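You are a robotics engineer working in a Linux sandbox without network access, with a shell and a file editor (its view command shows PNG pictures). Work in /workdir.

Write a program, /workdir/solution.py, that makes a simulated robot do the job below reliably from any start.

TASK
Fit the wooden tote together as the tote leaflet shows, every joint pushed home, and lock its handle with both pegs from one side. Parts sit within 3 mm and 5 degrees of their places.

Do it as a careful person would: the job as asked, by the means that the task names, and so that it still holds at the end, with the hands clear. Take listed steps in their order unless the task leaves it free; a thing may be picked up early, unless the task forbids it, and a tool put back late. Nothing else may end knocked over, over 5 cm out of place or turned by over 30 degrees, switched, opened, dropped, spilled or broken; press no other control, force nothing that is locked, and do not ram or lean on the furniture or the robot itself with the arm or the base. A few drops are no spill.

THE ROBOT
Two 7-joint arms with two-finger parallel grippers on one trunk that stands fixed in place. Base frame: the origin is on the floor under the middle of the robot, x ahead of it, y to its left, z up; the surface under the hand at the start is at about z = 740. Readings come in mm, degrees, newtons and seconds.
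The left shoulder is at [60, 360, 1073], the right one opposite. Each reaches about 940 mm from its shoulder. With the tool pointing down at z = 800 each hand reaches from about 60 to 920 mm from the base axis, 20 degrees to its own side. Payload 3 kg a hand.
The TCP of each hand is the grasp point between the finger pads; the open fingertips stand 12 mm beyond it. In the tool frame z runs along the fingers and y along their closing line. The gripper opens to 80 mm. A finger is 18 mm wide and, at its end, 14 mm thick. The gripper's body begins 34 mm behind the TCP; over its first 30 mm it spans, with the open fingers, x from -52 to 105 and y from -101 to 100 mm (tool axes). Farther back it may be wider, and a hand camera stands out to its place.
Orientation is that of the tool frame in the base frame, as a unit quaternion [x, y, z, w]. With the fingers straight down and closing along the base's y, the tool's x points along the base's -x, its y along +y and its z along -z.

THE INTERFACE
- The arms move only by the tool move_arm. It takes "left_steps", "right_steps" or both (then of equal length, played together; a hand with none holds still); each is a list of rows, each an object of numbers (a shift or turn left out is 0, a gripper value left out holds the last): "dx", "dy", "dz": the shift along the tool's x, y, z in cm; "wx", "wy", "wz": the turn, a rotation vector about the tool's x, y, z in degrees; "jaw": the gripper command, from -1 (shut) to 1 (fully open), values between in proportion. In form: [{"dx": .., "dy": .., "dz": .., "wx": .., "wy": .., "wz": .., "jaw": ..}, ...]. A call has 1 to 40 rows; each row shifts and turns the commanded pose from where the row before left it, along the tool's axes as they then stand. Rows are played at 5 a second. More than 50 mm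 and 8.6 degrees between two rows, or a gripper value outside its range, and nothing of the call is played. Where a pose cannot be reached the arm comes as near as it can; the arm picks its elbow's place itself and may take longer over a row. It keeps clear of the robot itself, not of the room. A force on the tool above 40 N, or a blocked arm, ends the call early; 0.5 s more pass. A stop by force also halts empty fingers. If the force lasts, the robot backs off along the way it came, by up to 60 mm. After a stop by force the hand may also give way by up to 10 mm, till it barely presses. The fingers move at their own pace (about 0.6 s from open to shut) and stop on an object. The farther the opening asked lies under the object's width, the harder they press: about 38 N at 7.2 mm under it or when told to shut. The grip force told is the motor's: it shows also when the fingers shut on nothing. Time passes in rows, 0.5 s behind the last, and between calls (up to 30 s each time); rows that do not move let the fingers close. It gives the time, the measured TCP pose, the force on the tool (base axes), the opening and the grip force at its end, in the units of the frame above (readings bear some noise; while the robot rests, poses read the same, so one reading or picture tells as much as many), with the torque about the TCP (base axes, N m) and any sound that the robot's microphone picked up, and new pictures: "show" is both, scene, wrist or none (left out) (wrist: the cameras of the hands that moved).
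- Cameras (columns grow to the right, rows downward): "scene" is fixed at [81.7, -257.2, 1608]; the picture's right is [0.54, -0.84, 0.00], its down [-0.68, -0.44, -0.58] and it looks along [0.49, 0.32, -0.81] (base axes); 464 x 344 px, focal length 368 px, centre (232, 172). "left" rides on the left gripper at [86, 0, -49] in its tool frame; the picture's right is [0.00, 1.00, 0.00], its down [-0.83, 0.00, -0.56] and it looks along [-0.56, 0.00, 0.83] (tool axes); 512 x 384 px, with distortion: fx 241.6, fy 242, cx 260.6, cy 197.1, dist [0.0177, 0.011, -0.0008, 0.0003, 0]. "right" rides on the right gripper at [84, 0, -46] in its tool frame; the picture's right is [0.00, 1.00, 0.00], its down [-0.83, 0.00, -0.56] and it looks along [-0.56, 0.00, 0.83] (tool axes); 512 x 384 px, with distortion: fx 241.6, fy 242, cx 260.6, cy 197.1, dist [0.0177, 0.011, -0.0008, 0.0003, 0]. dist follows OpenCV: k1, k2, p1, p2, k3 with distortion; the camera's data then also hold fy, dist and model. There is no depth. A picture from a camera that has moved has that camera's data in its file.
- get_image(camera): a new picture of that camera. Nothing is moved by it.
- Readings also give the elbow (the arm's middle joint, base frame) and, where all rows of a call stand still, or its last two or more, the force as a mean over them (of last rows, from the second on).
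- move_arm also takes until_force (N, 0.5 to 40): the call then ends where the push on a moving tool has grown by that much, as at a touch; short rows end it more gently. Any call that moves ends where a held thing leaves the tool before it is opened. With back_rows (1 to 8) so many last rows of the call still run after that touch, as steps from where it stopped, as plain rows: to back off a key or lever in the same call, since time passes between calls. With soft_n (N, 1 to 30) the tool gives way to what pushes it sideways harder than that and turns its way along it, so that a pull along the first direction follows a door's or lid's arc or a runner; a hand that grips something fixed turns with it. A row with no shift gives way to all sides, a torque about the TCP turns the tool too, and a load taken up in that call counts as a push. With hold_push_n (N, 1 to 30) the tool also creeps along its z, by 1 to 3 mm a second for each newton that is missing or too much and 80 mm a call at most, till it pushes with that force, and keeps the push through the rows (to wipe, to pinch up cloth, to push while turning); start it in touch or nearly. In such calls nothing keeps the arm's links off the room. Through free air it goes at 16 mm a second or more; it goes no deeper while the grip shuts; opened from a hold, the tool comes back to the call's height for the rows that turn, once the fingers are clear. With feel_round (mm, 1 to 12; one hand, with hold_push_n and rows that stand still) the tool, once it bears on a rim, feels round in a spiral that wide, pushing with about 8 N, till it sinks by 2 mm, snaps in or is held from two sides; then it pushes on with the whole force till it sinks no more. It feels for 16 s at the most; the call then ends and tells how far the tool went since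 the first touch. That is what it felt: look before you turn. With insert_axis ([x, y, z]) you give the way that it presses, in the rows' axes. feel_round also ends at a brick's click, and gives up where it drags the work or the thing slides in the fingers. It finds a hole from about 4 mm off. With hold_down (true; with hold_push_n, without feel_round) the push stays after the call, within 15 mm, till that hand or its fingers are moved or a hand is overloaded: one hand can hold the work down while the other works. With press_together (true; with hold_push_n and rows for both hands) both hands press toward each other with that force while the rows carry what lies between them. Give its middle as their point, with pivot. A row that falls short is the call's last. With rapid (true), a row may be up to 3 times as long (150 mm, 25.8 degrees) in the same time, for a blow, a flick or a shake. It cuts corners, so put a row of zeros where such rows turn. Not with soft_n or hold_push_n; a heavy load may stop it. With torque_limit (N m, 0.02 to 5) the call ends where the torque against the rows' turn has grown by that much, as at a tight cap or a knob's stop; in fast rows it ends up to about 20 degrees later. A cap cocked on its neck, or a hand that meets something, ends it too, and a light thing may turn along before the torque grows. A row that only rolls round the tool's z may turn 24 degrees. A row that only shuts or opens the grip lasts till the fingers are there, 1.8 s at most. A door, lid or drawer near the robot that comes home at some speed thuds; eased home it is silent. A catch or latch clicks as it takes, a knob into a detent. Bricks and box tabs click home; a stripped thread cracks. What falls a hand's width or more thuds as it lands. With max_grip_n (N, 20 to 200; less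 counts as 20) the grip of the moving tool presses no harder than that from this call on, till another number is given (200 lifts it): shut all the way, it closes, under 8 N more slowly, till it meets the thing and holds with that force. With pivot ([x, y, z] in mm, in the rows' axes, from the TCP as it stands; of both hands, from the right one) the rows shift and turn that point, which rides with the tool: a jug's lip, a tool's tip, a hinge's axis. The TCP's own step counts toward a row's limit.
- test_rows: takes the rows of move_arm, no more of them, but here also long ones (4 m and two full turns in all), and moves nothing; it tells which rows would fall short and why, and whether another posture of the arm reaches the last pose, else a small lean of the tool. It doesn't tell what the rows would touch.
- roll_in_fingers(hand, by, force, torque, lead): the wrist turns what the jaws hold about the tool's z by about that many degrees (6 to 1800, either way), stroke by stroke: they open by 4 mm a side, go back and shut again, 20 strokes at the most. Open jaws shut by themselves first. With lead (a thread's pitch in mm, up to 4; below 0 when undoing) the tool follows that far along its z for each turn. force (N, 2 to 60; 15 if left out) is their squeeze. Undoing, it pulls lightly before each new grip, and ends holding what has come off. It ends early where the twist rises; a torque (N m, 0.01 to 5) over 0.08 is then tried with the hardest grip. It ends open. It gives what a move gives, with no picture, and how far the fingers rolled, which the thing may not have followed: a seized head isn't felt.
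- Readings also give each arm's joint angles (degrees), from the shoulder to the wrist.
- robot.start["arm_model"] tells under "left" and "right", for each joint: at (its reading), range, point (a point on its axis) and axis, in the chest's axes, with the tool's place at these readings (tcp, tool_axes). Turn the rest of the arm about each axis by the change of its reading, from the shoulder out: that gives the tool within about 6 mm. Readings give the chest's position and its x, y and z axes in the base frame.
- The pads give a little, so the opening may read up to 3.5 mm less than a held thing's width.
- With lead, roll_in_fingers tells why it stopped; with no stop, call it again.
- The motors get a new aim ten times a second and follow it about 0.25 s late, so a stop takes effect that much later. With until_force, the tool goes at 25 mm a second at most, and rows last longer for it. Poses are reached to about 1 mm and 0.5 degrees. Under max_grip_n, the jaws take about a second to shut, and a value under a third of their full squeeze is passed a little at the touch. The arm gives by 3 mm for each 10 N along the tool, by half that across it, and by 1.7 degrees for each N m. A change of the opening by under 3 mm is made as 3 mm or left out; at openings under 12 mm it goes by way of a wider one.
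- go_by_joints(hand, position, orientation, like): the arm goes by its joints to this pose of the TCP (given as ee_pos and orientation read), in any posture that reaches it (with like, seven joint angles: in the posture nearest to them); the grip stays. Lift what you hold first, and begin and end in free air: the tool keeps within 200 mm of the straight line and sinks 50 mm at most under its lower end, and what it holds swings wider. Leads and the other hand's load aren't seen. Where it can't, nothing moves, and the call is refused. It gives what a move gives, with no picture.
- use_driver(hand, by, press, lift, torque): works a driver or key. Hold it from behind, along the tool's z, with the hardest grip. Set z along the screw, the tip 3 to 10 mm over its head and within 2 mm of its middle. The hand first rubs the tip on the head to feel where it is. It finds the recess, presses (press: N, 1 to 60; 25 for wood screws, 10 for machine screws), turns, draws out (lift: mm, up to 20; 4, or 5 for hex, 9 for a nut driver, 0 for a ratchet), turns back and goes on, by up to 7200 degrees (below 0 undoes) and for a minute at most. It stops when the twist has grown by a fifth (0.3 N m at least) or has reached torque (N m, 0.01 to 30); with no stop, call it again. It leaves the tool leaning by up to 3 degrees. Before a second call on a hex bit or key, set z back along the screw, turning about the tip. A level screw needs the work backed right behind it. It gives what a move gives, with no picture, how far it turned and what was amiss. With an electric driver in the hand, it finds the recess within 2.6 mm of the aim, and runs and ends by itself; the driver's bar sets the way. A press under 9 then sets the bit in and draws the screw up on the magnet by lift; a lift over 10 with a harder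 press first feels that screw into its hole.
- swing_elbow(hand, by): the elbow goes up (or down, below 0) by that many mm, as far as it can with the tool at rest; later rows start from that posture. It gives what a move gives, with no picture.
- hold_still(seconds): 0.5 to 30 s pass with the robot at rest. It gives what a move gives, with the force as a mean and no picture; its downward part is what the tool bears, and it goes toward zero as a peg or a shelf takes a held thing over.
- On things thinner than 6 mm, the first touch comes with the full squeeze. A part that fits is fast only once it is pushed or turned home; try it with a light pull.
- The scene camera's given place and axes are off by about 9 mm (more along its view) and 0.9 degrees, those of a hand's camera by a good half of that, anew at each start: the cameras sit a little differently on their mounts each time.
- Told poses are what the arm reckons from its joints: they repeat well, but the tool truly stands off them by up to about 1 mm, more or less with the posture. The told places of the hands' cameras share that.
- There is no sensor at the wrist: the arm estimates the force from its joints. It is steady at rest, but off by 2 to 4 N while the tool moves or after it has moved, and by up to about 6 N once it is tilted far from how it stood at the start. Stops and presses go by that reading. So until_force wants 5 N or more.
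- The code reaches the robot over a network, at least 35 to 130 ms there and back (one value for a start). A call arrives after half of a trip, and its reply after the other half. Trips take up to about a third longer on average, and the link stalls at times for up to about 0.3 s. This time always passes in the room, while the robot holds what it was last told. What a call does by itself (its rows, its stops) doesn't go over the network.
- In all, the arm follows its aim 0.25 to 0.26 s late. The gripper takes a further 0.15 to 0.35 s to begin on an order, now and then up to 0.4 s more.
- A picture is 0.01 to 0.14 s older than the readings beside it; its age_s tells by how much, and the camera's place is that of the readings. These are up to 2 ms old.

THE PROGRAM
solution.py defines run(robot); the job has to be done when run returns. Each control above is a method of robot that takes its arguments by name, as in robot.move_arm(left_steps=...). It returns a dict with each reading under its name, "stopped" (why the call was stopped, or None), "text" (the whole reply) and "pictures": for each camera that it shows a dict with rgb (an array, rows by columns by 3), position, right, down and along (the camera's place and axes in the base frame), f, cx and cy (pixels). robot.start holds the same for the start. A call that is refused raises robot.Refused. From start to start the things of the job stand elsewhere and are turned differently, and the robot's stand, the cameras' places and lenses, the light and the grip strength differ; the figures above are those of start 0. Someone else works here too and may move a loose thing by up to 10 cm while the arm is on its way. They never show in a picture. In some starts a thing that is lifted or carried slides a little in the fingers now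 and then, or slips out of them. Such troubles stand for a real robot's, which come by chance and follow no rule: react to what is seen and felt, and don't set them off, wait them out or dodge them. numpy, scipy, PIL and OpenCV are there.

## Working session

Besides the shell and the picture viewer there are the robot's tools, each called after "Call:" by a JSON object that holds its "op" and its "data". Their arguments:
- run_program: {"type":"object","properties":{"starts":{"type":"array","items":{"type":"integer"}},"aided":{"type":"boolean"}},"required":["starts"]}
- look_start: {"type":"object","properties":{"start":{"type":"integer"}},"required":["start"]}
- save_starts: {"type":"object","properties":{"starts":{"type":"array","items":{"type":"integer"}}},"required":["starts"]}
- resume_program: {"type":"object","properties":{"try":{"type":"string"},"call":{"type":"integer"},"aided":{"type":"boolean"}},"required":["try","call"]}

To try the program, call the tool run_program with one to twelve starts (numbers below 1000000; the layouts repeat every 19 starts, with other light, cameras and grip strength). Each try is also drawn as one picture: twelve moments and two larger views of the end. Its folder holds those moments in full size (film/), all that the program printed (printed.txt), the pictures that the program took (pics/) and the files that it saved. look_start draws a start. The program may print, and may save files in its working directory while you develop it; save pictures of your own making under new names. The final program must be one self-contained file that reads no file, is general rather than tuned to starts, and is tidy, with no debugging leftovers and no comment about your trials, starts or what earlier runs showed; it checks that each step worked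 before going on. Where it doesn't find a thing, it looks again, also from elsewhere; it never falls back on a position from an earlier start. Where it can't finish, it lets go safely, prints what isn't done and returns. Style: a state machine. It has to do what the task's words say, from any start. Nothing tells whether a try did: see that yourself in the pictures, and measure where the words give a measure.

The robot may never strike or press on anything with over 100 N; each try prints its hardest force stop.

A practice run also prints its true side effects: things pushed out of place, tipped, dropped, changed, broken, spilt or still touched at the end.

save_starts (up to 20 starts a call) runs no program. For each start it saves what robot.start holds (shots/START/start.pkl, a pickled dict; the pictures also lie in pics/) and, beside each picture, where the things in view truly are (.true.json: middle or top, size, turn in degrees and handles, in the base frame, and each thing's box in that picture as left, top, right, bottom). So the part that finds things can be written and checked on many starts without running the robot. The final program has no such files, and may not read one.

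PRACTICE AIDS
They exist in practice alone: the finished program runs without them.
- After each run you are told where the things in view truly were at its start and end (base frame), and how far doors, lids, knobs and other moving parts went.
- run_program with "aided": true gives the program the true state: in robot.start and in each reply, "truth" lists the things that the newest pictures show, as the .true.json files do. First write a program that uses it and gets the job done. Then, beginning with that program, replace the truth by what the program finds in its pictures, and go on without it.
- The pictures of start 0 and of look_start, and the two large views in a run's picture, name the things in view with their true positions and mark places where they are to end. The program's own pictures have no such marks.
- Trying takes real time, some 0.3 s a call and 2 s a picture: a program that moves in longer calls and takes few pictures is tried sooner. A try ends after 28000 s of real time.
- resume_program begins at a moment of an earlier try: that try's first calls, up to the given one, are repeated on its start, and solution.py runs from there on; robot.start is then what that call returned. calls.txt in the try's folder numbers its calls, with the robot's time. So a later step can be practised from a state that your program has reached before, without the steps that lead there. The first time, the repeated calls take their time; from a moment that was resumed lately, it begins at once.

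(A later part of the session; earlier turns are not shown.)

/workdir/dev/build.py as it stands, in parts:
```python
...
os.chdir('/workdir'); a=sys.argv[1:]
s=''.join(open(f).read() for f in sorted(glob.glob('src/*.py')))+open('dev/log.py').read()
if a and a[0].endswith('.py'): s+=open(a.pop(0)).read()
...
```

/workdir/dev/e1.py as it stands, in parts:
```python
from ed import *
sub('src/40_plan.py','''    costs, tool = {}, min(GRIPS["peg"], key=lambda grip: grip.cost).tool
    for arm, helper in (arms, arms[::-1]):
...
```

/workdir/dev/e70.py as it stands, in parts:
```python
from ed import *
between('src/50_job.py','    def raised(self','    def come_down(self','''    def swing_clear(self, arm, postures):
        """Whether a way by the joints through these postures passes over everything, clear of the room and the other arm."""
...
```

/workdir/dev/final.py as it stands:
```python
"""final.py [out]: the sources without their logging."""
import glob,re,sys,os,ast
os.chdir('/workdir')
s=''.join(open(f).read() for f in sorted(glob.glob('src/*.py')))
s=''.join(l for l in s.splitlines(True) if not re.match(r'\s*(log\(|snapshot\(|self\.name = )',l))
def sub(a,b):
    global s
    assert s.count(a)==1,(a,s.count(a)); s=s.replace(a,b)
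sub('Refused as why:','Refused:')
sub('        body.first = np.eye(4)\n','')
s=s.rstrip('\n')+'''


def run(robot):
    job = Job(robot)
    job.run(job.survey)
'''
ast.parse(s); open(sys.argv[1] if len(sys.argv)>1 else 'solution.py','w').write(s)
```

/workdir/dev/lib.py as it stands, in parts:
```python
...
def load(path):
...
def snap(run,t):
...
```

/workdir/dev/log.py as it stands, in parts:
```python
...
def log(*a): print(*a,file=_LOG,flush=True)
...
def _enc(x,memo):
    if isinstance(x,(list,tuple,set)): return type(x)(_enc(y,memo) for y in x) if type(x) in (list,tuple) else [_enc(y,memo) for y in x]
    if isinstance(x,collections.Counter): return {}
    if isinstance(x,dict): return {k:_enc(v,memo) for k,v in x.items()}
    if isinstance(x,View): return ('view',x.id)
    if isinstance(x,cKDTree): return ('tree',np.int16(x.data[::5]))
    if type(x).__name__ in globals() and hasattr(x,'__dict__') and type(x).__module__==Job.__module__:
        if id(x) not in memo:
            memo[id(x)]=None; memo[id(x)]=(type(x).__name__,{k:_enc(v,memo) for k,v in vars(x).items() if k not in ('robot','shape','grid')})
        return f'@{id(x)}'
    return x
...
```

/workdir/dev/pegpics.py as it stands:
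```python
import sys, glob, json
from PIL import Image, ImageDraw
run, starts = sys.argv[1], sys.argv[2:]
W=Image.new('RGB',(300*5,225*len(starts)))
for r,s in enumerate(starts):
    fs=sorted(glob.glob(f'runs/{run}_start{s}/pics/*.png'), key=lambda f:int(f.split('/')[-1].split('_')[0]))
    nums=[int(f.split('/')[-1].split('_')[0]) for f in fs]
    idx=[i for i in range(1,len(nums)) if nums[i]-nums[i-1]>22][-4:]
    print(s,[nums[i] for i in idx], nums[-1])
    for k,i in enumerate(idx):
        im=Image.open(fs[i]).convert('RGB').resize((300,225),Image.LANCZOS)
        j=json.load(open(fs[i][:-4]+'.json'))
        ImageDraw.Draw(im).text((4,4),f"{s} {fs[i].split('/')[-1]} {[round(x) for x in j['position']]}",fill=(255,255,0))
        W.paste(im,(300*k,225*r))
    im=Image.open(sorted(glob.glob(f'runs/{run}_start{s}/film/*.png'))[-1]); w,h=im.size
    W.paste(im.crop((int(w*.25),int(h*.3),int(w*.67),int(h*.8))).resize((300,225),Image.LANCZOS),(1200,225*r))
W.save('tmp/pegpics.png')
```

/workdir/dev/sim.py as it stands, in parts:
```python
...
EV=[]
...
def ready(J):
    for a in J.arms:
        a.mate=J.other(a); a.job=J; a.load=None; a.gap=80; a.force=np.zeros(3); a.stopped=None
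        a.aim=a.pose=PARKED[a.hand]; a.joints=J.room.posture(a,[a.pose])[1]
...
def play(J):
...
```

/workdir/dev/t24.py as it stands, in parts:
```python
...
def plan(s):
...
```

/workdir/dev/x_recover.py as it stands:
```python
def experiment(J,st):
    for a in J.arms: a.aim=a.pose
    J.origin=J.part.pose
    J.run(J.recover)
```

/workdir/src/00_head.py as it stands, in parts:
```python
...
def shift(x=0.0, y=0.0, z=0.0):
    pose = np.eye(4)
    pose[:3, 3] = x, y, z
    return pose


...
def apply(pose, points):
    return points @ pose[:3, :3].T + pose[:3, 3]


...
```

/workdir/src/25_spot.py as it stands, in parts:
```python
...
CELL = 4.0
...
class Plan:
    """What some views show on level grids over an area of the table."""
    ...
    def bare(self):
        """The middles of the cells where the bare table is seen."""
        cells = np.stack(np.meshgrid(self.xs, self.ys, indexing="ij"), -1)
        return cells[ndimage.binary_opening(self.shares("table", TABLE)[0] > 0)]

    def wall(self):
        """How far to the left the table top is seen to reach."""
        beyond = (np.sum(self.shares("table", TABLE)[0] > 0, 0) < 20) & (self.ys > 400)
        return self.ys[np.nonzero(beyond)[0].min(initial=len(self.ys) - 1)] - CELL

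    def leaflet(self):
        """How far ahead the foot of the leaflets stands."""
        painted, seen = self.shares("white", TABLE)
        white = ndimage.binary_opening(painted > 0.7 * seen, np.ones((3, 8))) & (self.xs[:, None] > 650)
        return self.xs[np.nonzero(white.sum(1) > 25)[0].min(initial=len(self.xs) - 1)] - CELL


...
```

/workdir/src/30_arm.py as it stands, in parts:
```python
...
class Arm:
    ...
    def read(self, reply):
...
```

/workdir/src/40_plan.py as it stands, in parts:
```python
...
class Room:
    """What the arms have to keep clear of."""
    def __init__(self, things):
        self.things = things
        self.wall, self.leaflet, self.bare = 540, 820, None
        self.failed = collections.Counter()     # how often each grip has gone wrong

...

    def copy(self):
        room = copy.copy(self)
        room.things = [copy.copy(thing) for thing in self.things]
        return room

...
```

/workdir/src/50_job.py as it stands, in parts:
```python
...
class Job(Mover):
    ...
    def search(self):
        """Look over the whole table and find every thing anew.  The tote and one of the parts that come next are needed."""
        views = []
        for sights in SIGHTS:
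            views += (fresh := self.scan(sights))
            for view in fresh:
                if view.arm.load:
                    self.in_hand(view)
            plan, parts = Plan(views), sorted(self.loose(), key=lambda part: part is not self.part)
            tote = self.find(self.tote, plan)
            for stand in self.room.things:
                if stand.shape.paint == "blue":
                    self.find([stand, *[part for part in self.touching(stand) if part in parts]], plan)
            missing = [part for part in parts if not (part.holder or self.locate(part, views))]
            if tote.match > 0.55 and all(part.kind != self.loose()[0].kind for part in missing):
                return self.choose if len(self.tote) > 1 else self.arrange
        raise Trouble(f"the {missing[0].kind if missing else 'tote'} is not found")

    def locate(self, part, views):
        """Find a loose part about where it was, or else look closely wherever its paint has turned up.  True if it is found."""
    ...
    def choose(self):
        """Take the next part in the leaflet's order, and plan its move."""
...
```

```bash
cd /workdir && python - <<'E'
import re
p='src/40_plan.py'; s=open(p).read()
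old=s[s.index('        self.wall, self.leaflet, self.bare = 540, 820, None'):s.index('    def copy(self):\n        room = copy.copy(self)')]
new='''        self.wall, self.leaflet, self.bare = 540, 820, cKDTree(np.empty((0, 2)))
        self.failed = collections.Counter()     # how often each grip has gone wrong

    def measure(self, plan):
        """Take the wall, the leaflets and the bare table top from the views."""
        self.wall, self.leaflet = plan.wall(), plan.leaflet()
        self.add_table(plan)

    def add_table(self, plan):
        """Add to the known table top what the views show bare, and what the things cover."""
        covered = [apply(thing.pose, thing.shape.grid)[:, :2] for thing in self.things if thing.holder is None]
        self.bare = cKDTree(CELL * np.unique(np.rint(np.vstack([self.bare.data, plan.bare(), *covered]) / CELL), axis=0))

'''
s=s.replace(old,new); open(p,'w').write(s)
p='src/50_job.py'; s=open(p).read()
old='''            missing = [part for part in parts if not (part.holder or self.locate(part, views))]
'''
assert s.count(old)==1
s=s.replace(old,old+'            self.room.add_table(plan)\n'); open(p,'w').write(s)
p='dev/log.py'; s=open(p).read(); s=s.replace('x.data[::5]','x.data'); open(p,'w').write(s)
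E
cd dev && cat > t74.py <<'E'
from sim import *
J=snap('071_start901234',681.2)
V,arms=load('/workdir/runs/067_start901234')
for v in V[:8]: v.arm.mount=v.d['mount']
R=Room(J.room.things); t0=time.time(); R.measure(Plan(V[:8])); print(R.wall,R.leaflet,R.bare.n,time.time()-t0)
t0=time.time(); R.add_table(Plan(V[2:8])); print(R.bare.n,time.time()-t0)
J.room=R; ready(J); J.troubles=3; st=J.choose(); print(st.__name__,J.way)
p=J.part; p.pose=shift(*J.way)@p.pose; print(play(J),EV)
E
python t74.py; cd ..; python dev/build.py dev/x_recover.py 067_start901234:673.6
```

```text
564.0 844.0 35590 0.3237888813018799
35590 0.15662813186645508
drag [-51.84  30.21   0.  ]
('ok align', ['choose', 'fetch', 'choose', 'pass_on', 'choose', 'bring']) []
067_start901234 fetch 673.6 call 388
```

Call:
{"op": "resume_program", "data": {"try": "runs/066_start901234", "call": 388}}

```text
start 901234: the program ran to its end; ended at 1092 s after 295 calls; force stops 0; side effects: none; picture: runs/072_start901234/film.png
truly, at the start (base frame, mm): tote floor middle [499.0, 98.0, 749.0], turned -66.0 degrees; tote end middle [600.0, 444.0, 819.0], turned -33.0 degrees; tote side middle [655.0, -192.0, 788.0], turned -84.0 degrees; tote divider middle [544.0, 356.0, 788.0], turned -33.0 degrees; locking peg middle [467.0, -143.0, 760.0], turned 81.0 degrees; tote end middle [572.0, 400.0, 819.0], turned -33.0 degrees; tote side middle [707.0, -186.0, 788.0], turned -84.0 degrees; tote divider middle [517.0, 314.0, 788.0], turned -33.0 degrees; locking peg middle [460.0, -191.0, 760.0], turned 81.0 degrees; tote lid middle [745.0, 122.0, 756.0], turned 60.0 degrees; tote handle middle [789.0, -90.0, 755.0], turned -90.0 degrees; peg rest middle [466.0, -168.0, 750.0],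 turned -99.0 degrees; long board stand middle [558.0, 379.0, 758.0], turned -123.0 degrees; short board stand middle [681.0, -189.0, 758.0], turned 6.0 degrees; wing nut middle [559.0, -480.0, 752.0], turned 110.0 degrees; round spacer middle [632.0, -485.0, 750.0], turned 90.0 degrees
truly, at the end (base frame, mm): tote floor middle [500.0, 99.0, 749.0], turned -65.0 degrees; tote end middle [542.0, 8.0, 817.0], turned -155.0 degrees; tote side middle [545.0, 120.0, 786.0], turned -65.0 degrees; tote divider middle [484.0, 134.0, 786.0], turned 25.0 degrees; locking peg middle [537.0, 6.0, 877.0], turned 115.0 degrees; tote end middle [458.0, 190.0, 817.0], turned 25.0 degrees; tote side middle [455.0, 78.0, 786.0], turned -65.0 degrees; tote divider middle [516.0, 64.0, 786.0], turned 25.0 degrees; locking peg middle [452.0, 187.0, 878.0], turned 115.0 degrees; tote lid middle [499.0, 100.0, 824.0], turned 115.0 degrees; tote handle middle [500.0, 100.0, 878.0], turned 115.0 degrees
```

```bash
cd /workdir && cut -c1-200 runs/072_start901234/log.txt | grep "^==\|Trouble\|choose\|drag\|STOP\|REFUSED\|SOUND" | head -60; cp -r src tmp/src_bak14; python dev/final.py && python dev/lint.py solution.py 140; cp solution.py tmp/final_073.py; diff tmp/final_070.py solution.py
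```

```text
== recover t=612.8 real=0
== search t=622.6 real=5
== choose t=683.0 real=48
== drag t=683.0 real=61
drag handle right [-57.11  99.82   0.  ]
  dragged [ 2.  -1.6  5.7]
== search t=723.4 real=80
== choose t=784.4 real=118
choose relay handle left 2.4 (array([70., -2.,  0.]), 0, 0, 0, 0) ((-35, 0, 7), 180, 20, 0, 0) [ 476.91  -17.56 1051.2 ] yaw 74.00 tilt [-13.86 -40.51]
== fetch t=784.4 real=120
== choose t=806.8 real=138
choose relay handle left 2.5 (array([70., -2.,  0.]), 0, 0, 0, 0) ((-35, 0, 7), 180, 20, 0, 0) [ 568.    -15.09 1045.63] yaw 110.70 tilt [  5.81 -30.64]
== pass_on t=806.8 real=138
== choose t=837.3 real=180
choose handle right 0.0 ((-35, 0, 7), 180, 20, 0, 0) 0
== bring t=837.3 real=180
== align t=843.6 real=187
== insert t=855.0 real=201
== release t=875.5 real=236
== check t=879.6 real=239
== choose t=880.6 real=240
choose peg right 5.7 ((-13.5, 0, 0), 180, 0, 0, 0) 0
== fetch t=880.6 real=242
== bring t=901.3 real=259
== align t=905.2 real=262
== pin t=933.4 real=305
== release t=967.3 real=405
== check t=979.0 real=419
== choose t=980.0 real=421
choose peg left 4.7 ((-13.5, 0, 0), 180, 0, 0, 0) 0
== fetch t=980.0 real=422
== bring t=1005.2 real=450
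== align t=1010.0 real=457
== pin t=1040.7 real=532
== release t=1074.5 real=644
== check t=1086.0 real=660
== choose t=1087.1 real=662
== finish t=1087.1 real=662
931c931
<         self.wall, self.leaflet, self.bare = 540, 820, None
---
>         self.wall, self.leaflet, self.bare = 540, 820, cKDTree(np.empty((0, 2)))
937,938c937,942
<         covered = [apply(thing.pose, thing.shape.grid)[:, :2] for thing in self.things]
<         self.bare = cKDTree(np.vstack([plan.bare(), *covered]))
---
>         self.add_table(plan)
> 
>     def add_table(self, plan):
>         """Add to the known table top what the views show bare, and what the things cover."""
>         covered = [apply(thing.pose, thing.shape.grid)[:, :2] for thing in self.things if thing.holder is None]
>         self.bare = cKDTree(CELL * np.unique(np.rint(np.vstack([self.bare.data, plan.bare(), *covered]) / CELL), axis=0))
1666a1671
>             self.room.add_table(plan)
```

Call:
{"op": "run_program", "data": {"starts": [184,185,186,187,188,189,190,191,192,193,194,195]}}

```text
start 184: the program ran to its end; ended at 694 s after 493 calls; force stops 0; side effects: none; picture: runs/073_start184/film.png
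truly, at the start (base frame, mm): tote floor middle [529.0, 172.0, 749.0], turned -146.0 degrees; tote end middle [647.0, 535.0, 819.0], turned 18.0 degrees; tote side middle [652.0, -161.0, 788.0], turned -96.0 degrees; tote divider middle [678.0, 436.0, 788.0], turned 18.0 degrees; locking peg middle [566.0, -159.0, 760.0], turned 72.0 degrees; tote end middle [662.0, 485.0, 819.0], turned 18.0 degrees; tote side middle [704.0, -167.0, 788.0], turned -96.0 degrees; tote divider middle [693.0, 388.0, 788.0], turned 18.0 degrees; locking peg middle [551.0, -205.0, 760.0], turned 72.0 degrees; tote lid middle [761.0, 211.0, 756.0], turned -13.0 degrees; tote handle middle [792.0, -25.0, 755.0], turned -85.0 degrees; wing nut middle [559.0, -380.0, 752.0], turned 110.0 degrees; round spacer middle [632.0, -385.0, 750.0], turned 90.0 degrees; peg rest middle [562.0, -183.0, 750.0], turned -108.0 degrees; long board stand middle [670.0, 461.0, 758.0], turned -72.0 degrees; wing nut middle [559.0, -455.0, 752.0], turned 110.0 degrees
truly, at the end (base frame, mm): tote floor middle [531.0, 171.0, 749.0], turned -146.0 degrees; tote end middle [615.0, 227.0, 817.0], turned -56.0 degrees; tote side middle [504.0, 213.0, 786.0], turned 34.0 degrees; tote divider middle [563.0, 192.0, 786.0], turned -56.0 degrees; locking peg middle [444.0, 120.0, 877.0], turned 34.0 degrees; tote end middle [448.0, 115.0, 817.0], turned -56.0 degrees; tote side middle [559.0, 130.0, 786.0], turned -146.0 degrees; tote divider middle [500.0, 150.0, 786.0], turned -56.0 degrees; locking peg middle [611.0, 232.0, 877.0], turned 34.0 degrees; tote lid middle [531.0, 171.0, 824.0], turned 34.0 degrees; tote handle middle [531.0, 171.0, 878.0], turned 34.0 degrees; wing nut middle [559.0, -455.0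, 752.0], turned 110.0 degrees; wing nut middle [559.0, -380.0, 752.0], turned 110.0 degrees

start 185: the program ran to its end; ended at 744 s after 518 calls; force stops 0; side effects: none; picture: runs/073_start185/film.png
truly, at the start (base frame, mm): tote floor middle [529.0, 81.0, 749.0], turned 147.0 degrees; tote end middle [596.0, 418.0, 819.0], turned -25.0 degrees; tote side middle [649.0, -163.0, 788.0], turned -88.0 degrees; tote divider middle [551.0, 324.0, 788.0], turned -25.0 degrees; locking peg middle [535.0, -133.0, 760.0], turned 57.0 degrees; tote end middle [574.0, 371.0, 819.0], turned -25.0 degrees; tote side middle [701.0, -162.0, 788.0], turned -88.0 degrees; tote divider middle [530.0, 279.0, 788.0], turned -25.0 degrees; locking peg middle [509.0, -174.0, 760.0], turned 57.0 degrees; tote lid middle [739.0, 274.0, 756.0], turned -4.0 degrees; tote handle middle [815.0, -31.0, 755.0], turned -92.0 degrees; long board stand middle [563.0, 349.0, 758.0], turned -115.0 degrees; short board stand middle [675.0, -163.0, 758.0], turned 2.0 degrees; round spacer middle [632.0, -435.0, 750.0], turned 90.0 degrees; wing nut middle [559.0, -430.0, 752.0], turned 110.0 degrees; round spacer middle [702.0, -435.0, 750.0], turned 90.0 degrees
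truly, at the end (base frame, mm): tote floor middle [531.0, 83.0, 749.0], turned 147.0 degrees; tote end middle [448.0, 138.0, 817.0], turned -123.0 degrees; tote side middle [558.0, 125.0, 786.0], turned 147.0 degrees; tote divider middle [563.0, 62.0, 786.0], turned 57.0 degrees; locking peg middle [445.0, 133.0, 877.0], turned 147.0 degrees; tote end middle [615.0, 28.0, 817.0], turned 57.0 degrees; tote side middle [504.0, 41.0, 786.0], turned 147.0 degrees; tote divider middle [499.0, 103.0, 786.0], turned 57.0 degrees; locking peg middle [612.0, 23.0, 877.0], turned 147.0 degrees; tote lid middle [530.0, 82.0, 824.0], turned 147.0 degrees; tote handle middle [532.0, 83.0, 878.0], turned -33.0 degrees; wing nut middle [559.0, -430.0, 752.0], turned 110.0 degrees

start 186: the program ran to its end; ended at 913 s after 601 calls; force stops 0; side effects: none; picture: runs/073_start186/film.png
truly, at the start (base frame, mm): tote floor middle [700.0, 171.0, 749.0], turned -90.0 degrees; tote end middle [648.0, 501.0, 819.0], turned -33.0 degrees; tote side middle [705.0, -153.0, 788.0], turned -93.0 degrees; tote divider middle [592.0, 414.0, 788.0], turned -33.0 degrees; locking peg middle [597.0, -108.0, 760.0], turned 79.0 degrees; tote end middle [620.0, 457.0, 819.0], turned -33.0 degrees; tote side middle [757.0, -156.0, 788.0], turned -93.0 degrees; tote divider middle [565.0, 372.0, 788.0], turned -33.0 degrees; locking peg middle [588.0, -156.0, 760.0], turned 79.0 degrees; tote lid middle [832.0, 240.0, 756.0], turned 0.0 degrees; tote handle middle [503.0, 61.0, 755.0], turned -88.0 degrees; peg rest middle [595.0, -133.0, 750.0], turned -101.0 degrees; wing nut middle [609.0, -380.0, 752.0], turned 110.0 degrees; long board stand middle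 [607.0, 436.0, 758.0], turned -123.0 degrees; wing nut middle [609.0, -455.0, 752.0], turned 110.0 degrees; round spacer middle [682.0, -385.0, 750.0], turned 90.0 degrees
truly, at the end (base frame, mm): tote floor middle [609.0, 154.0, 749.0], turned -70.0 degrees; tote end middle [575.0, 249.0, 817.0], turned 20.0 degrees; tote side middle [562.0, 138.0, 786.0], turned -70.0 degrees; tote divider middle [596.0, 190.0, 786.0], turned 20.0 degrees; locking peg middle [637.0, 58.0, 877.0], turned 110.0 degrees; tote end middle [643.0, 60.0, 817.0], turned 20.0 degrees; tote side middle [656.0, 171.0, 786.0], turned -70.0 degrees; tote divider middle [622.0, 119.0, 786.0], turned -160.0 degrees; locking peg middle [570.0, 247.0, 877.0], turned 110.0 degrees; tote lid middle [610.0, 155.0, 824.0], turned 110.0 degrees; tote handle middle [609.0, 155.0, 878.0], turned -70.0 degrees
Trouble: the floor did not follow the fingers.

start 187: the program ran to its end; ended at 825 s after 550 calls; force stops 0; side effects: none; picture: runs/073_start187/film.png
truly, at the start (base frame, mm): tote floor middle [530.0, 275.0, 749.0], turned 6.0 degrees; tote end middle [597.0, 576.0, 819.0], turned 31.0 degrees; tote side middle [695.0, -116.0, 788.0], turned -92.0 degrees; tote divider middle [650.0, 487.0, 788.0], turned 31.0 degrees; locking peg middle [580.0, -87.0, 760.0], turned 52.0 degrees; tote end middle [624.0, 532.0, 819.0], turned 31.0 degrees; tote side middle [747.0, -118.0, 788.0], turned -92.0 degrees; tote divider middle [676.0, 444.0, 788.0], turned 31.0 degrees; locking peg middle [550.0, -126.0, 760.0], turned 52.0 degrees; tote lid middle [768.0, 334.0, 756.0], turned -98.0 degrees; tote handle middle [826.0, 92.0, 755.0], turned -86.0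 degrees; peg rest middle [568.0, -108.0, 750.0], turned -128.0 degrees; wing nut middle [609.0, -330.0, 752.0], turned 110.0 degrees; round spacer middle [682.0, -335.0, 750.0], turned 90.0 degrees; wing nut middle [609.0, -405.0, 752.0], turned 110.0 degrees; short board stand middle [721.0, -117.0, 758.0], turned -2.0 degrees
truly, at the end (base frame, mm): tote floor middle [531.0, 276.0, 749.0], turned 6.0 degrees; tote end middle [631.0, 287.0, 817.0], turned 96.0 degrees; tote side middle [527.0, 326.0, 786.0], turned -174.0 degrees; tote divider middle [570.0, 280.0, 786.0], turned -84.0 degrees; locking peg middle [632.0, 281.0, 878.0], turned -174.0 degrees; tote end middle [432.0, 267.0, 817.0], turned 96.0 degrees; tote side middle [537.0, 227.0, 786.0], turned -174.0 degrees; tote divider middle [494.0, 273.0, 786.0], turned 96.0 degrees; locking peg middle [432.0, 261.0, 878.0], turned -174.0 degrees; tote lid middle [532.0, 277.0, 824.0], turned 6.0 degrees; tote handle middle [531.0, 277.0, 878.0], turned -174.0 degrees
Trouble: the divider slipped out of the fingers.

start 188: the program ran to its end; ended at 694 s after 482 calls; force stops 0; side effects: none; picture: runs/073_start188/film.png
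truly, at the start (base frame, mm): tote floor middle [527.0, 167.0, 749.0], turned 97.0 degrees; tote end middle [610.0, 503.0, 819.0], turned -23.0 degrees; tote side middle [658.0, -145.0, 788.0], turned -87.0 degrees; tote divider middle [570.0, 408.0, 788.0], turned -23.0 degrees; locking peg middle [464.0, -51.0, 760.0], turned 59.0 degrees; tote end middle [590.0, 456.0, 819.0], turned -23.0 degrees; tote side middle [710.0, -142.0, 788.0], turned -87.0 degrees; tote divider middle [551.0, 361.0, 788.0], turned -23.0 degrees; locking peg middle [439.0, -93.0, 760.0], turned 59.0 degrees; tote lid middle [754.0, 235.0, 756.0], turned -6.0 degrees; tote handle middle [781.0, -116.0, 755.0], turned -83.0 degrees; short board stand middle [684.0, -143.0, 758.0], turned 3.0 degrees; wing nut middle [559.0, -380.0, 752.0], turned 110.0 degrees; round spacer middle [632.0, -385.0, 750.0], turned 90.0 degrees; peg rest middle [454.0, -73.0, 750.0], turned -121.0 degrees; round spacer middle [702.0, -385.0, 750.0], turned 90.0 degrees
truly, at the end (base frame, mm): tote floor middle [553.0, 174.0, 749.0], turned 97.0 degrees; tote end middle [541.0, 274.0, 817.0], turned -173.0 degrees; tote side middle [504.0, 168.0, 786.0], turned -83.0 degrees; tote divider middle [548.0, 212.0, 786.0], turned 7.0 degrees; locking peg middle [560.0, 75.0, 877.0], turned 97.0 degrees; tote end middle [566.0, 75.0, 817.0], turned -173.0 degrees; tote side middle [603.0, 181.0, 786.0], turned -83.0 degrees; tote divider middle [558.0, 137.0, 786.0], turned -173.0 degrees; locking peg middle [535.0, 273.0, 877.0], turned 97.0 degrees; tote lid middle [554.0, 174.0, 824.0], turned 97.0 degrees; tote handle middle [553.0, 175.0, 878.0], turned -83.0 degrees; wing nut middle [559.0, -455.0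, 752.0], turned 110.0 degrees; wing nut middle [559.0, -380.0, 752.0], turned 110.0 degrees

start 189: the program ran to its end; ended at 769 s after 524 calls; force stops 0; side effects: none; picture: runs/073_start189/film.png
truly, at the start (base frame, mm): tote floor middle [546.0, 217.0, 749.0], turned -164.0 degrees; tote end middle [604.0, 528.0, 819.0], turned 2.0 degrees; tote side middle [654.0, -130.0, 788.0], turned -88.0 degrees; tote divider middle [608.0, 424.0, 788.0], turned 2.0 degrees; locking peg middle [543.0, -85.0, 760.0], turned 86.0 degrees; tote end middle [606.0, 476.0, 819.0], turned 2.0 degrees; tote side middle [706.0, -129.0, 788.0], turned -88.0 degrees; tote divider middle [610.0, 374.0, 788.0], turned 2.0 degrees; locking peg middle [540.0, -134.0, 760.0], turned 86.0 degrees; tote lid middle [779.0, 329.0, 756.0], turned 1.0 degrees; tote handle middle [790.0, -4.0, 755.0], turned -96.0 degrees; peg rest middle [544.0, -110.0, 750.0], turned -94.0 degrees; wing nut middle [559.0, -380.0, 752.0], turned 110.0 degrees; long board stand middle [607.0, 451.0, 758.0], turned -88.0 degrees; short board stand middle [680.0, -129.0, 758.0], turned 2.0 degrees; round spacer middle [632.0, -385.0, 750.0], turned 90.0 degrees
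truly, at the end (base frame, mm): tote floor middle [548.0, 218.0, 749.0], turned -164.0 degrees; tote end middle [452.0, 190.0, 817.0], turned 106.0 degrees; tote side middle [534.0, 266.0, 786.0], turned -164.0 degrees; tote divider middle [512.0, 207.0, 786.0], turned -74.0 degrees; locking peg middle [453.0, 184.0, 877.0], turned -164.0 degrees; tote end middle [644.0, 246.0, 817.0], turned -74.0 degrees; tote side middle [562.0, 170.0, 786.0], turned -164.0 degrees; tote divider middle [585.0, 228.0, 786.0], turned -74.0 degrees; locking peg middle [646.0, 241.0, 877.0], turned -163.0 degrees; tote lid middle [548.0, 218.0, 824.0], turned -164.0 degrees; tote handle middle [548.0, 218.0, 878.0], turned -163.0 degrees; wing nut middle [559.0, -455.0, 752.0], turned 110.0 degrees; wing nut middle [559.0, -380.0, 752.0], turned 110.0 degrees

start 190: the program ran to its end; ended at 879 s after 615 calls; force stops 0; side effects: none; picture: runs/073_start190/film.png
truly, at the start (base frame, mm): tote floor middle [545.0, 139.0, 749.0], turned -162.0 degrees; tote end middle [640.0, 558.0, 819.0], turned -26.0 degrees; tote side middle [651.0, -138.0, 788.0], turned -87.0 degrees; tote divider middle [594.0, 465.0, 788.0], turned -26.0 degrees; locking peg middle [466.0, -100.0, 760.0], turned 88.0 degrees; tote end middle [617.0, 511.0, 819.0], turned -26.0 degrees; tote side middle [703.0, -136.0, 788.0], turned -87.0 degrees; tote divider middle [572.0, 420.0, 788.0], turned -26.0 degrees; locking peg middle [465.0, -149.0, 760.0], turned 88.0 degrees; tote lid middle [759.0, 242.0, 756.0], turned 6.0 degrees; tote handle middle [776.0, -18.0, 755.0], turned 90.0 degrees; peg rest middle [469.0, -125.0, 750.0], turned -92.0 degrees; short board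 stand middle [677.0, -137.0, 758.0], turned 3.0 degrees; wing nut middle [559.0, -380.0, 752.0], turned 110.0 degrees; round spacer middle [632.0, -385.0, 750.0], turned 90.0 degrees; round spacer middle [702.0, -385.0, 750.0], turned 90.0 degrees
truly, at the end (base frame, mm): tote floor middle [548.0, 137.0, 749.0], turned -161.0 degrees; tote end middle [643.0, 168.0, 817.0], turned 109.0 degrees; tote side middle [532.0, 184.0, 786.0], turned -162.0 degrees; tote divider middle [584.0, 148.0, 786.0], turned -72.0 degrees; locking peg middle [452.0, 110.0, 877.0], turned 19.0 degrees; tote end middle [453.0, 104.0, 817.0], turned -71.0 degrees; tote side middle [564.0, 89.0, 786.0], turned -161.0 degrees; tote divider middle [512.0, 124.0, 786.0], turned -72.0 degrees; locking peg middle [641.0, 174.0, 877.0], turned 19.0 degrees; tote lid middle [548.0, 135.0, 824.0], turned 18.0 degrees; tote handle middle [549.0, 136.0, 878.0], turned 19.0 degrees; wing nut middle [559.0, -455.0, 752.0], turned 110.0 degrees; wing nut middle [559.0, -380.0, 752.0], turned 110.0 degrees

start 191: the program ran to its end; ended at 729 s after 501 calls; force stops 0; side effects: none; picture: runs/073_start191/film.png
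truly, at the start (base frame, mm): tote floor middle [518.0, 208.0, 749.0], turned 64.0 degrees; tote end middle [528.0, 658.0, 819.0], turned 6.0 degrees; tote side middle [645.0, -42.0, 788.0], turned -88.0 degrees; tote divider middle [538.0, 554.0, 788.0], turned 6.0 degrees; locking peg middle [478.0, 4.0, 760.0], turned 88.0 degrees; tote end middle [533.0, 606.0, 819.0], turned 6.0 degrees; tote side middle [697.0, -40.0, 788.0], turned -88.0 degrees; tote divider middle [543.0, 504.0, 788.0], turned 6.0 degrees; locking peg middle [476.0, -45.0, 760.0], turned 88.0 degrees; tote lid middle [749.0, 299.0, 756.0], turned -45.0 degrees; tote handle middle [800.0, -78.0, 755.0], turned 84.0 degrees; round spacer middle [632.0, -285.0, 750.0], turned 90.0 degrees; wing nut middle [559.0, -280.0, 752.0], turned 110.0 degrees; round spacer middle [702.0, -285.0, 750.0], turned 90.0 degrees; round spacer middle [632.0, -355.0, 750.0], turned 90.0 degrees; wing nut middle [559.0, -355.0, 752.0], turned 110.0 degrees
truly, at the end (base frame, mm): tote floor middle [521.0, 208.0, 749.0], turned 65.0 degrees; tote end middle [563.0, 299.0, 817.0], turned 155.0 degrees; tote side middle [476.0, 229.0, 786.0], turned -115.0 degrees; tote divider middle [537.0, 243.0, 786.0], turned -25.0 degrees; locking peg middle [558.0, 302.0, 877.0], turned 65.0 degrees; tote end middle [479.0, 117.0, 817.0], turned -25.0 degrees; tote side middle [566.0, 187.0, 786.0], turned -115.0 degrees; tote divider middle [505.0, 174.0, 786.0], turned -25.0 degrees; locking peg middle [474.0, 121.0, 878.0], turned 65.0 degrees; tote lid middle [521.0, 208.0, 824.0], turned -114.0 degrees; tote handle middle [522.0, 209.0, 878.0], turned 65.0 degrees

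start 192: the program ran to its end; ended at 710 s after 500 calls; force stops 0; side effects: none; picture: runs/073_start192/film.png
truly, at the start (base frame, mm): tote floor middle [440.0, 216.0, 749.0], turned 27.0 degrees; tote end middle [607.0, 651.0, 819.0], turned -21.0 degrees; tote side middle [644.0, -5.0, 788.0], turned -88.0 degrees; tote divider middle [570.0, 554.0, 788.0], turned -21.0 degrees; locking peg middle [496.0, 10.0, 760.0], turned 74.0 degrees; tote end middle [589.0, 603.0, 819.0], turned -21.0 degrees; tote side middle [696.0, -4.0, 788.0], turned -88.0 degrees; tote divider middle [552.0, 508.0, 788.0], turned -21.0 degrees; locking peg middle [482.0, -37.0, 760.0], turned 74.0 degrees; tote lid middle [736.0, 364.0, 756.0], turned -28.0 degrees; tote handle middle [761.0, 24.0, 755.0], turned -93.0 degrees; round spacer middle [632.0, -285.0, 750.0], turned 90.0 degrees; long board stand middle [580.0, 580.0, 758.0], turned -111.0 degrees; round spacer middle [702.0, -285.0, 750.0], turned 90.0 degrees; wing nut middle [559.0, -280.0, 752.0], turned 110.0 degrees; round spacer middle [632.0, -355.0, 750.0], turned 90.0 degrees
truly, at the end (base frame, mm): tote floor middle [440.0, 215.0, 749.0], turned 28.0 degrees; tote end middle [352.0, 169.0, 817.0], turned 118.0 degrees; tote side middle [417.0, 259.0, 786.0], turned 28.0 degrees; tote divider middle [474.0, 233.0, 786.0], turned -62.0 degrees; tote end middle [530.0, 261.0, 817.0], turned -62.0 degrees; tote side middle [464.0, 171.0, 786.0], turned 28.0 degrees; tote divider middle [406.0, 198.0, 786.0], turned -62.0 degrees; locking peg middle [527.0, 267.0, 877.0], turned 27.0 degrees; tote lid middle [441.0, 214.0, 824.0], turned 28.0 degrees; tote handle middle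 [441.0, 214.0, 878.0], turned 28.0 degrees

start 193: the program ran to its end; ended at 869 s after 636 calls; force stops 0; side effects: none; picture: runs/073_start193/film.png
truly, at the start (base frame, mm): tote floor middle [594.0, 193.0, 749.0], turned -85.0 degrees; tote end middle [655.0, 546.0, 819.0], turned 11.0 degrees; tote side middle [658.0, -154.0, 788.0], turned -91.0 degrees; tote divider middle [674.0, 444.0, 788.0], turned 11.0 degrees; locking peg middle [579.0, -81.0, 760.0], turned 53.0 degrees; tote end middle [665.0, 495.0, 819.0], turned 11.0 degrees; tote side middle [710.0, -155.0, 788.0], turned -91.0 degrees; tote divider middle [683.0, 394.0, 788.0], turned 11.0 degrees; locking peg middle [550.0, -120.0, 760.0], turned 53.0 degrees; tote lid middle [744.0, 260.0, 756.0], turned -3.0 degrees; tote handle middle [793.0, -31.0, 755.0], turned -92.0 degrees; short board stand middle [684.0, -155.0, 758.0], turned -1.0 degrees; peg rest middle [567.0, -103.0, 750.0], turned -127.0 degrees; wing nut middle [559.0, -380.0, 752.0], turned 110.0 degrees; round spacer middle [632.0, -385.0, 750.0], turned 90.0 degrees; round spacer middle [702.0, -385.0, 750.0], turned 90.0 degrees
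truly, at the end (base frame, mm): tote floor middle [598.0, 194.0, 749.0], turned -85.0 degrees; tote end middle [607.0, 95.0, 817.0], turned -175.0 degrees; tote side middle [648.0, 199.0, 786.0], turned -85.0 degrees; tote divider middle [601.0, 157.0, 786.0], turned 5.0 degrees; locking peg middle [601.0, 95.0, 877.0], turned 95.0 degrees; tote end middle [589.0, 294.0, 817.0], turned -175.0 degrees; tote side middle [548.0, 190.0, 786.0], turned -85.0 degrees; tote divider middle [594.0, 232.0, 786.0], turned 5.0 degrees; locking peg middle [583.0, 293.0, 877.0], turned 95.0 degrees; tote lid middle [598.0, 195.0, 824.0], turned 95.0 degrees; tote handle middle [599.0, 195.0, 878.0], turned -85.0 degrees; wing nut middle [559.0, -455.0, 752.0], turned 110.0 degrees; wing nut middle [559.0, -380.0, 752.0], turned 110.0 degrees

start 194: the program ran to its end; ended at 812 s after 522 calls; force stops 0; side effects: none; picture: runs/073_start194/film.png
truly, at the start (base frame, mm): tote floor middle [561.0, 32.0, 749.0], turned -47.0 degrees; tote end middle [586.0, 491.0, 819.0], turned 0.0 degrees; tote side middle [649.0, -222.0, 788.0], turned -91.0 degrees; tote divider middle [586.0, 387.0, 788.0], turned 0.0 degrees; locking peg middle [555.0, -185.0, 760.0], turned 79.0 degrees; tote end middle [586.0, 439.0, 819.0], turned 0.0 degrees; tote side middle [701.0, -222.0, 788.0], turned -91.0 degrees; tote divider middle [585.0, 337.0, 788.0], turned 0.0 degrees; locking peg middle [546.0, -233.0, 760.0], turned 79.0 degrees; tote lid middle [742.0, 275.0, 756.0], turned -13.0 degrees; tote handle middle [798.0, -22.0, 755.0], turned -88.0 degrees; wing nut middle [559.0, -430.0, 752.0], turned 110.0 degrees; peg rest middle [554.0, -210.0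, 750.0], turned -101.0 degrees; round spacer middle [632.0, -435.0, 750.0], turned 90.0 degrees; wing nut middle [559.0, -505.0, 752.0], turned 110.0 degrees; short board stand middle [675.0, -222.0, 758.0], turned -1.0 degrees
truly, at the end (base frame, mm): tote floor middle [563.0, 33.0, 749.0], turned -47.0 degrees; tote end middle [632.0, -40.0, 817.0], turned -137.0 degrees; tote side middle [527.0, -1.0, 786.0], turned -47.0 degrees; tote divider middle [537.0, 61.0, 786.0], turned 43.0 degrees; locking peg middle [627.0, -44.0, 878.0], turned 133.0 degrees; tote end middle [496.0, 107.0, 817.0], turned 43.0 degrees; tote side middle [600.0, 67.0, 786.0], turned 133.0 degrees; tote divider middle [589.0, 5.0, 786.0], turned 43.0 degrees; locking peg middle [491.0, 103.0, 877.0], turned 133.0 degrees; tote lid middle [563.0, 34.0, 824.0], turned -47.0 degrees; tote handle middle [563.0, 34.0, 878.0], turned -47.0 degrees; wing nut middle [559.0, -430.0, 752.0], turned 110.0 degrees
Trouble: the lid is not where it was.

start 195: the program ran to its end; ended at 824 s after 565 calls; force stops 0; side effects: none; picture: runs/073_start195/film.png
truly, at the start (base frame, mm): tote floor middle [585.0, 161.0, 749.0], turned 29.0 degrees; tote end middle [672.0, 570.0, 819.0], turned -21.0 degrees; tote side middle [708.0, -29.0, 788.0], turned -84.0 degrees; tote divider middle [634.0, 473.0, 788.0], turned -21.0 degrees; locking peg middle [621.0, -109.0, 760.0], turned 65.0 degrees; tote end middle [653.0, 521.0, 819.0], turned -21.0 degrees; tote side middle [760.0, -24.0, 788.0], turned -84.0 degrees; tote divider middle [616.0, 426.0, 788.0], turned -21.0 degrees; locking peg middle [600.0, -154.0, 760.0], turned 65.0 degrees; tote lid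 middle [810.0, 394.0, 756.0], turned 179.0 degrees; tote handle middle [851.0, -106.0, 755.0], turned 86.0 degrees; peg rest middle [613.0, -133.0, 750.0], turned -115.0 degrees; wing nut middle [609.0, -380.0, 752.0], turned 110.0 degrees; round spacer middle [682.0, -385.0, 750.0], turned 90.0 degrees; wing nut middle [609.0, -455.0, 752.0], turned 110.0 degrees; short board stand middle [734.0, -27.0, 758.0], turned 6.0 degrees
truly, at the end (base frame, mm): tote floor middle [586.0, 161.0, 749.0], turned 29.0 degrees; tote end middle [675.0, 209.0, 817.0], turned 119.0 degrees; tote side middle [563.0, 205.0, 786.0], turned 29.0 degrees; tote divider middle [620.0, 179.0, 786.0], turned -61.0 degrees; locking peg middle [496.0, 118.0, 877.0], turned 29.0 degrees; tote end middle [499.0, 113.0, 817.0], turned 119.0 degrees; tote side middle [611.0, 117.0, 786.0], turned -151.0 degrees; tote divider middle [554.0, 143.0, 786.0], turned -61.0 degrees; locking peg middle [672.0, 215.0, 878.0], turned 29.0 degrees; tote lid middle [588.0, 161.0, 824.0], turned -151.0 degrees; tote handle middle [587.0, 161.0, 878.0], turned 29.0 degrees
Trouble: the peg is not seen in its joint.
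```

```bash
cd /workdir && python dev/pegpics.py 073 192 195 && ls runs/073_start186/pics | grep png | head -20 | tr '\n' ' '; for r in runs/0[56]*_start{15,53,72,110,129,148,167}; do [ -f $r/log.txt ] && { echo $r; grep -A4 "^drag" $r/log.txt | cut -c1-160; }; done; sed -n 20,45p runs/073_start186/calls.txt | tr '\n' ';'
```

```text
192 [437, 518, 548] 548
195 [444, 471, 550, 615] 615
000_left.png 000_right.png 000_scene.png 005_left.png 009_left.png 013_left.png 019_right.png 023_right.png 027_right.png 035_left.png 048_left.png 054_left.png 067_left.png 078_left.png 082_left.png 085_left.png 091_right.png 094_right.png 098_right.png 105_left.png runs/051_start110
drag floor left [-51.96 -30.     0.  ]
  see floor 8 m 0.96/356 [0. 0. 0. 0. 0. 0.] true-est [ 0.3 -0.2 -0.2]
  bears 8.3 [-7.6  1.4 17.8] 1.8
  dragged [ 4.4  4.2 16. ]
  lies m 0.95/350 [ 2.2 -2.5 -0.2 -0.   0.   5.8] true-est [-0.2 -0.4 -0. ]
--
drag floor left [-25.   0.   0.]
  see floor 10 m 0.95/357 [ 0.  0.  0. -0.  0.  0.] true-est [-0.1 -0.3  0.1]
  bears 6.8 [-6.5  2.3 14.9] 0.7
  dragged [ 6.7 -3.2 13.2]
  lies m 0.97/351 [ 0.8 -0.5  0.3 -0.   0.   6.1] true-est [ 0.5 -0.2 -0.2]
runs/055_start129
drag floor left [-51.96 -30.     0.  ]
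  see floor 8 m 0.94/340 [ 0. -0. -0.  0. -0. -0.] true-est [ 0.6  0.7 -0.5]
  bears 8.3 [-8.   4.7 15.2] -0.4
  dragged [ 2.4  2.9 12.7]
  lies m 0.96/336 [ 1.4 -2.9 -0.1  0.   0.   5. ] true-est [ 0.8  0.2 -0.3]
--
drag floor left [ -0. -25.   0.]
  see floor 10 m 0.92/340 [ 0.  0.  0. -0.  0. -0.] true-est [ 1.   0.2 -0.4]
  bears 8.3 [-8.5  3.4 15.5] -0.8
  dragged [-1.4  8.5 14.1]
  lies m 0.95/334 [ 1.  -2.7 -0.   0.1  0.   0.4] true-est [ 0.5  0.9 -0.4]
20 27.0 s go_by_joints;21 27.8 s move_arm;22 28.7 s move_arm;23 61.0 s go_by_joints;24 61.8 s move_arm;25 64.1 s move_arm;26 68.5 s go_by_joints;27 69.8 s move_arm;28 70.8 s move_arm;29 71.8 s move_arm;30 73.4 s move_arm;31 74.3 s move_arm;32 75.7 s move_arm;33 76.9 s move_arm;34 78.0 s move_arm;35 79.2 s move_arm;36 80.3 s move_arm;37 82.6 s move_arm;38 84.2 s move_arm;39 85.1 s move_arm;40 116.5 s move_arm;41 117.9 s move_arm;42 118.7 s go_by_joints;43 120.2 s move_arm;44 121.2 s move_arm;45 122.2 s move_arm;
```

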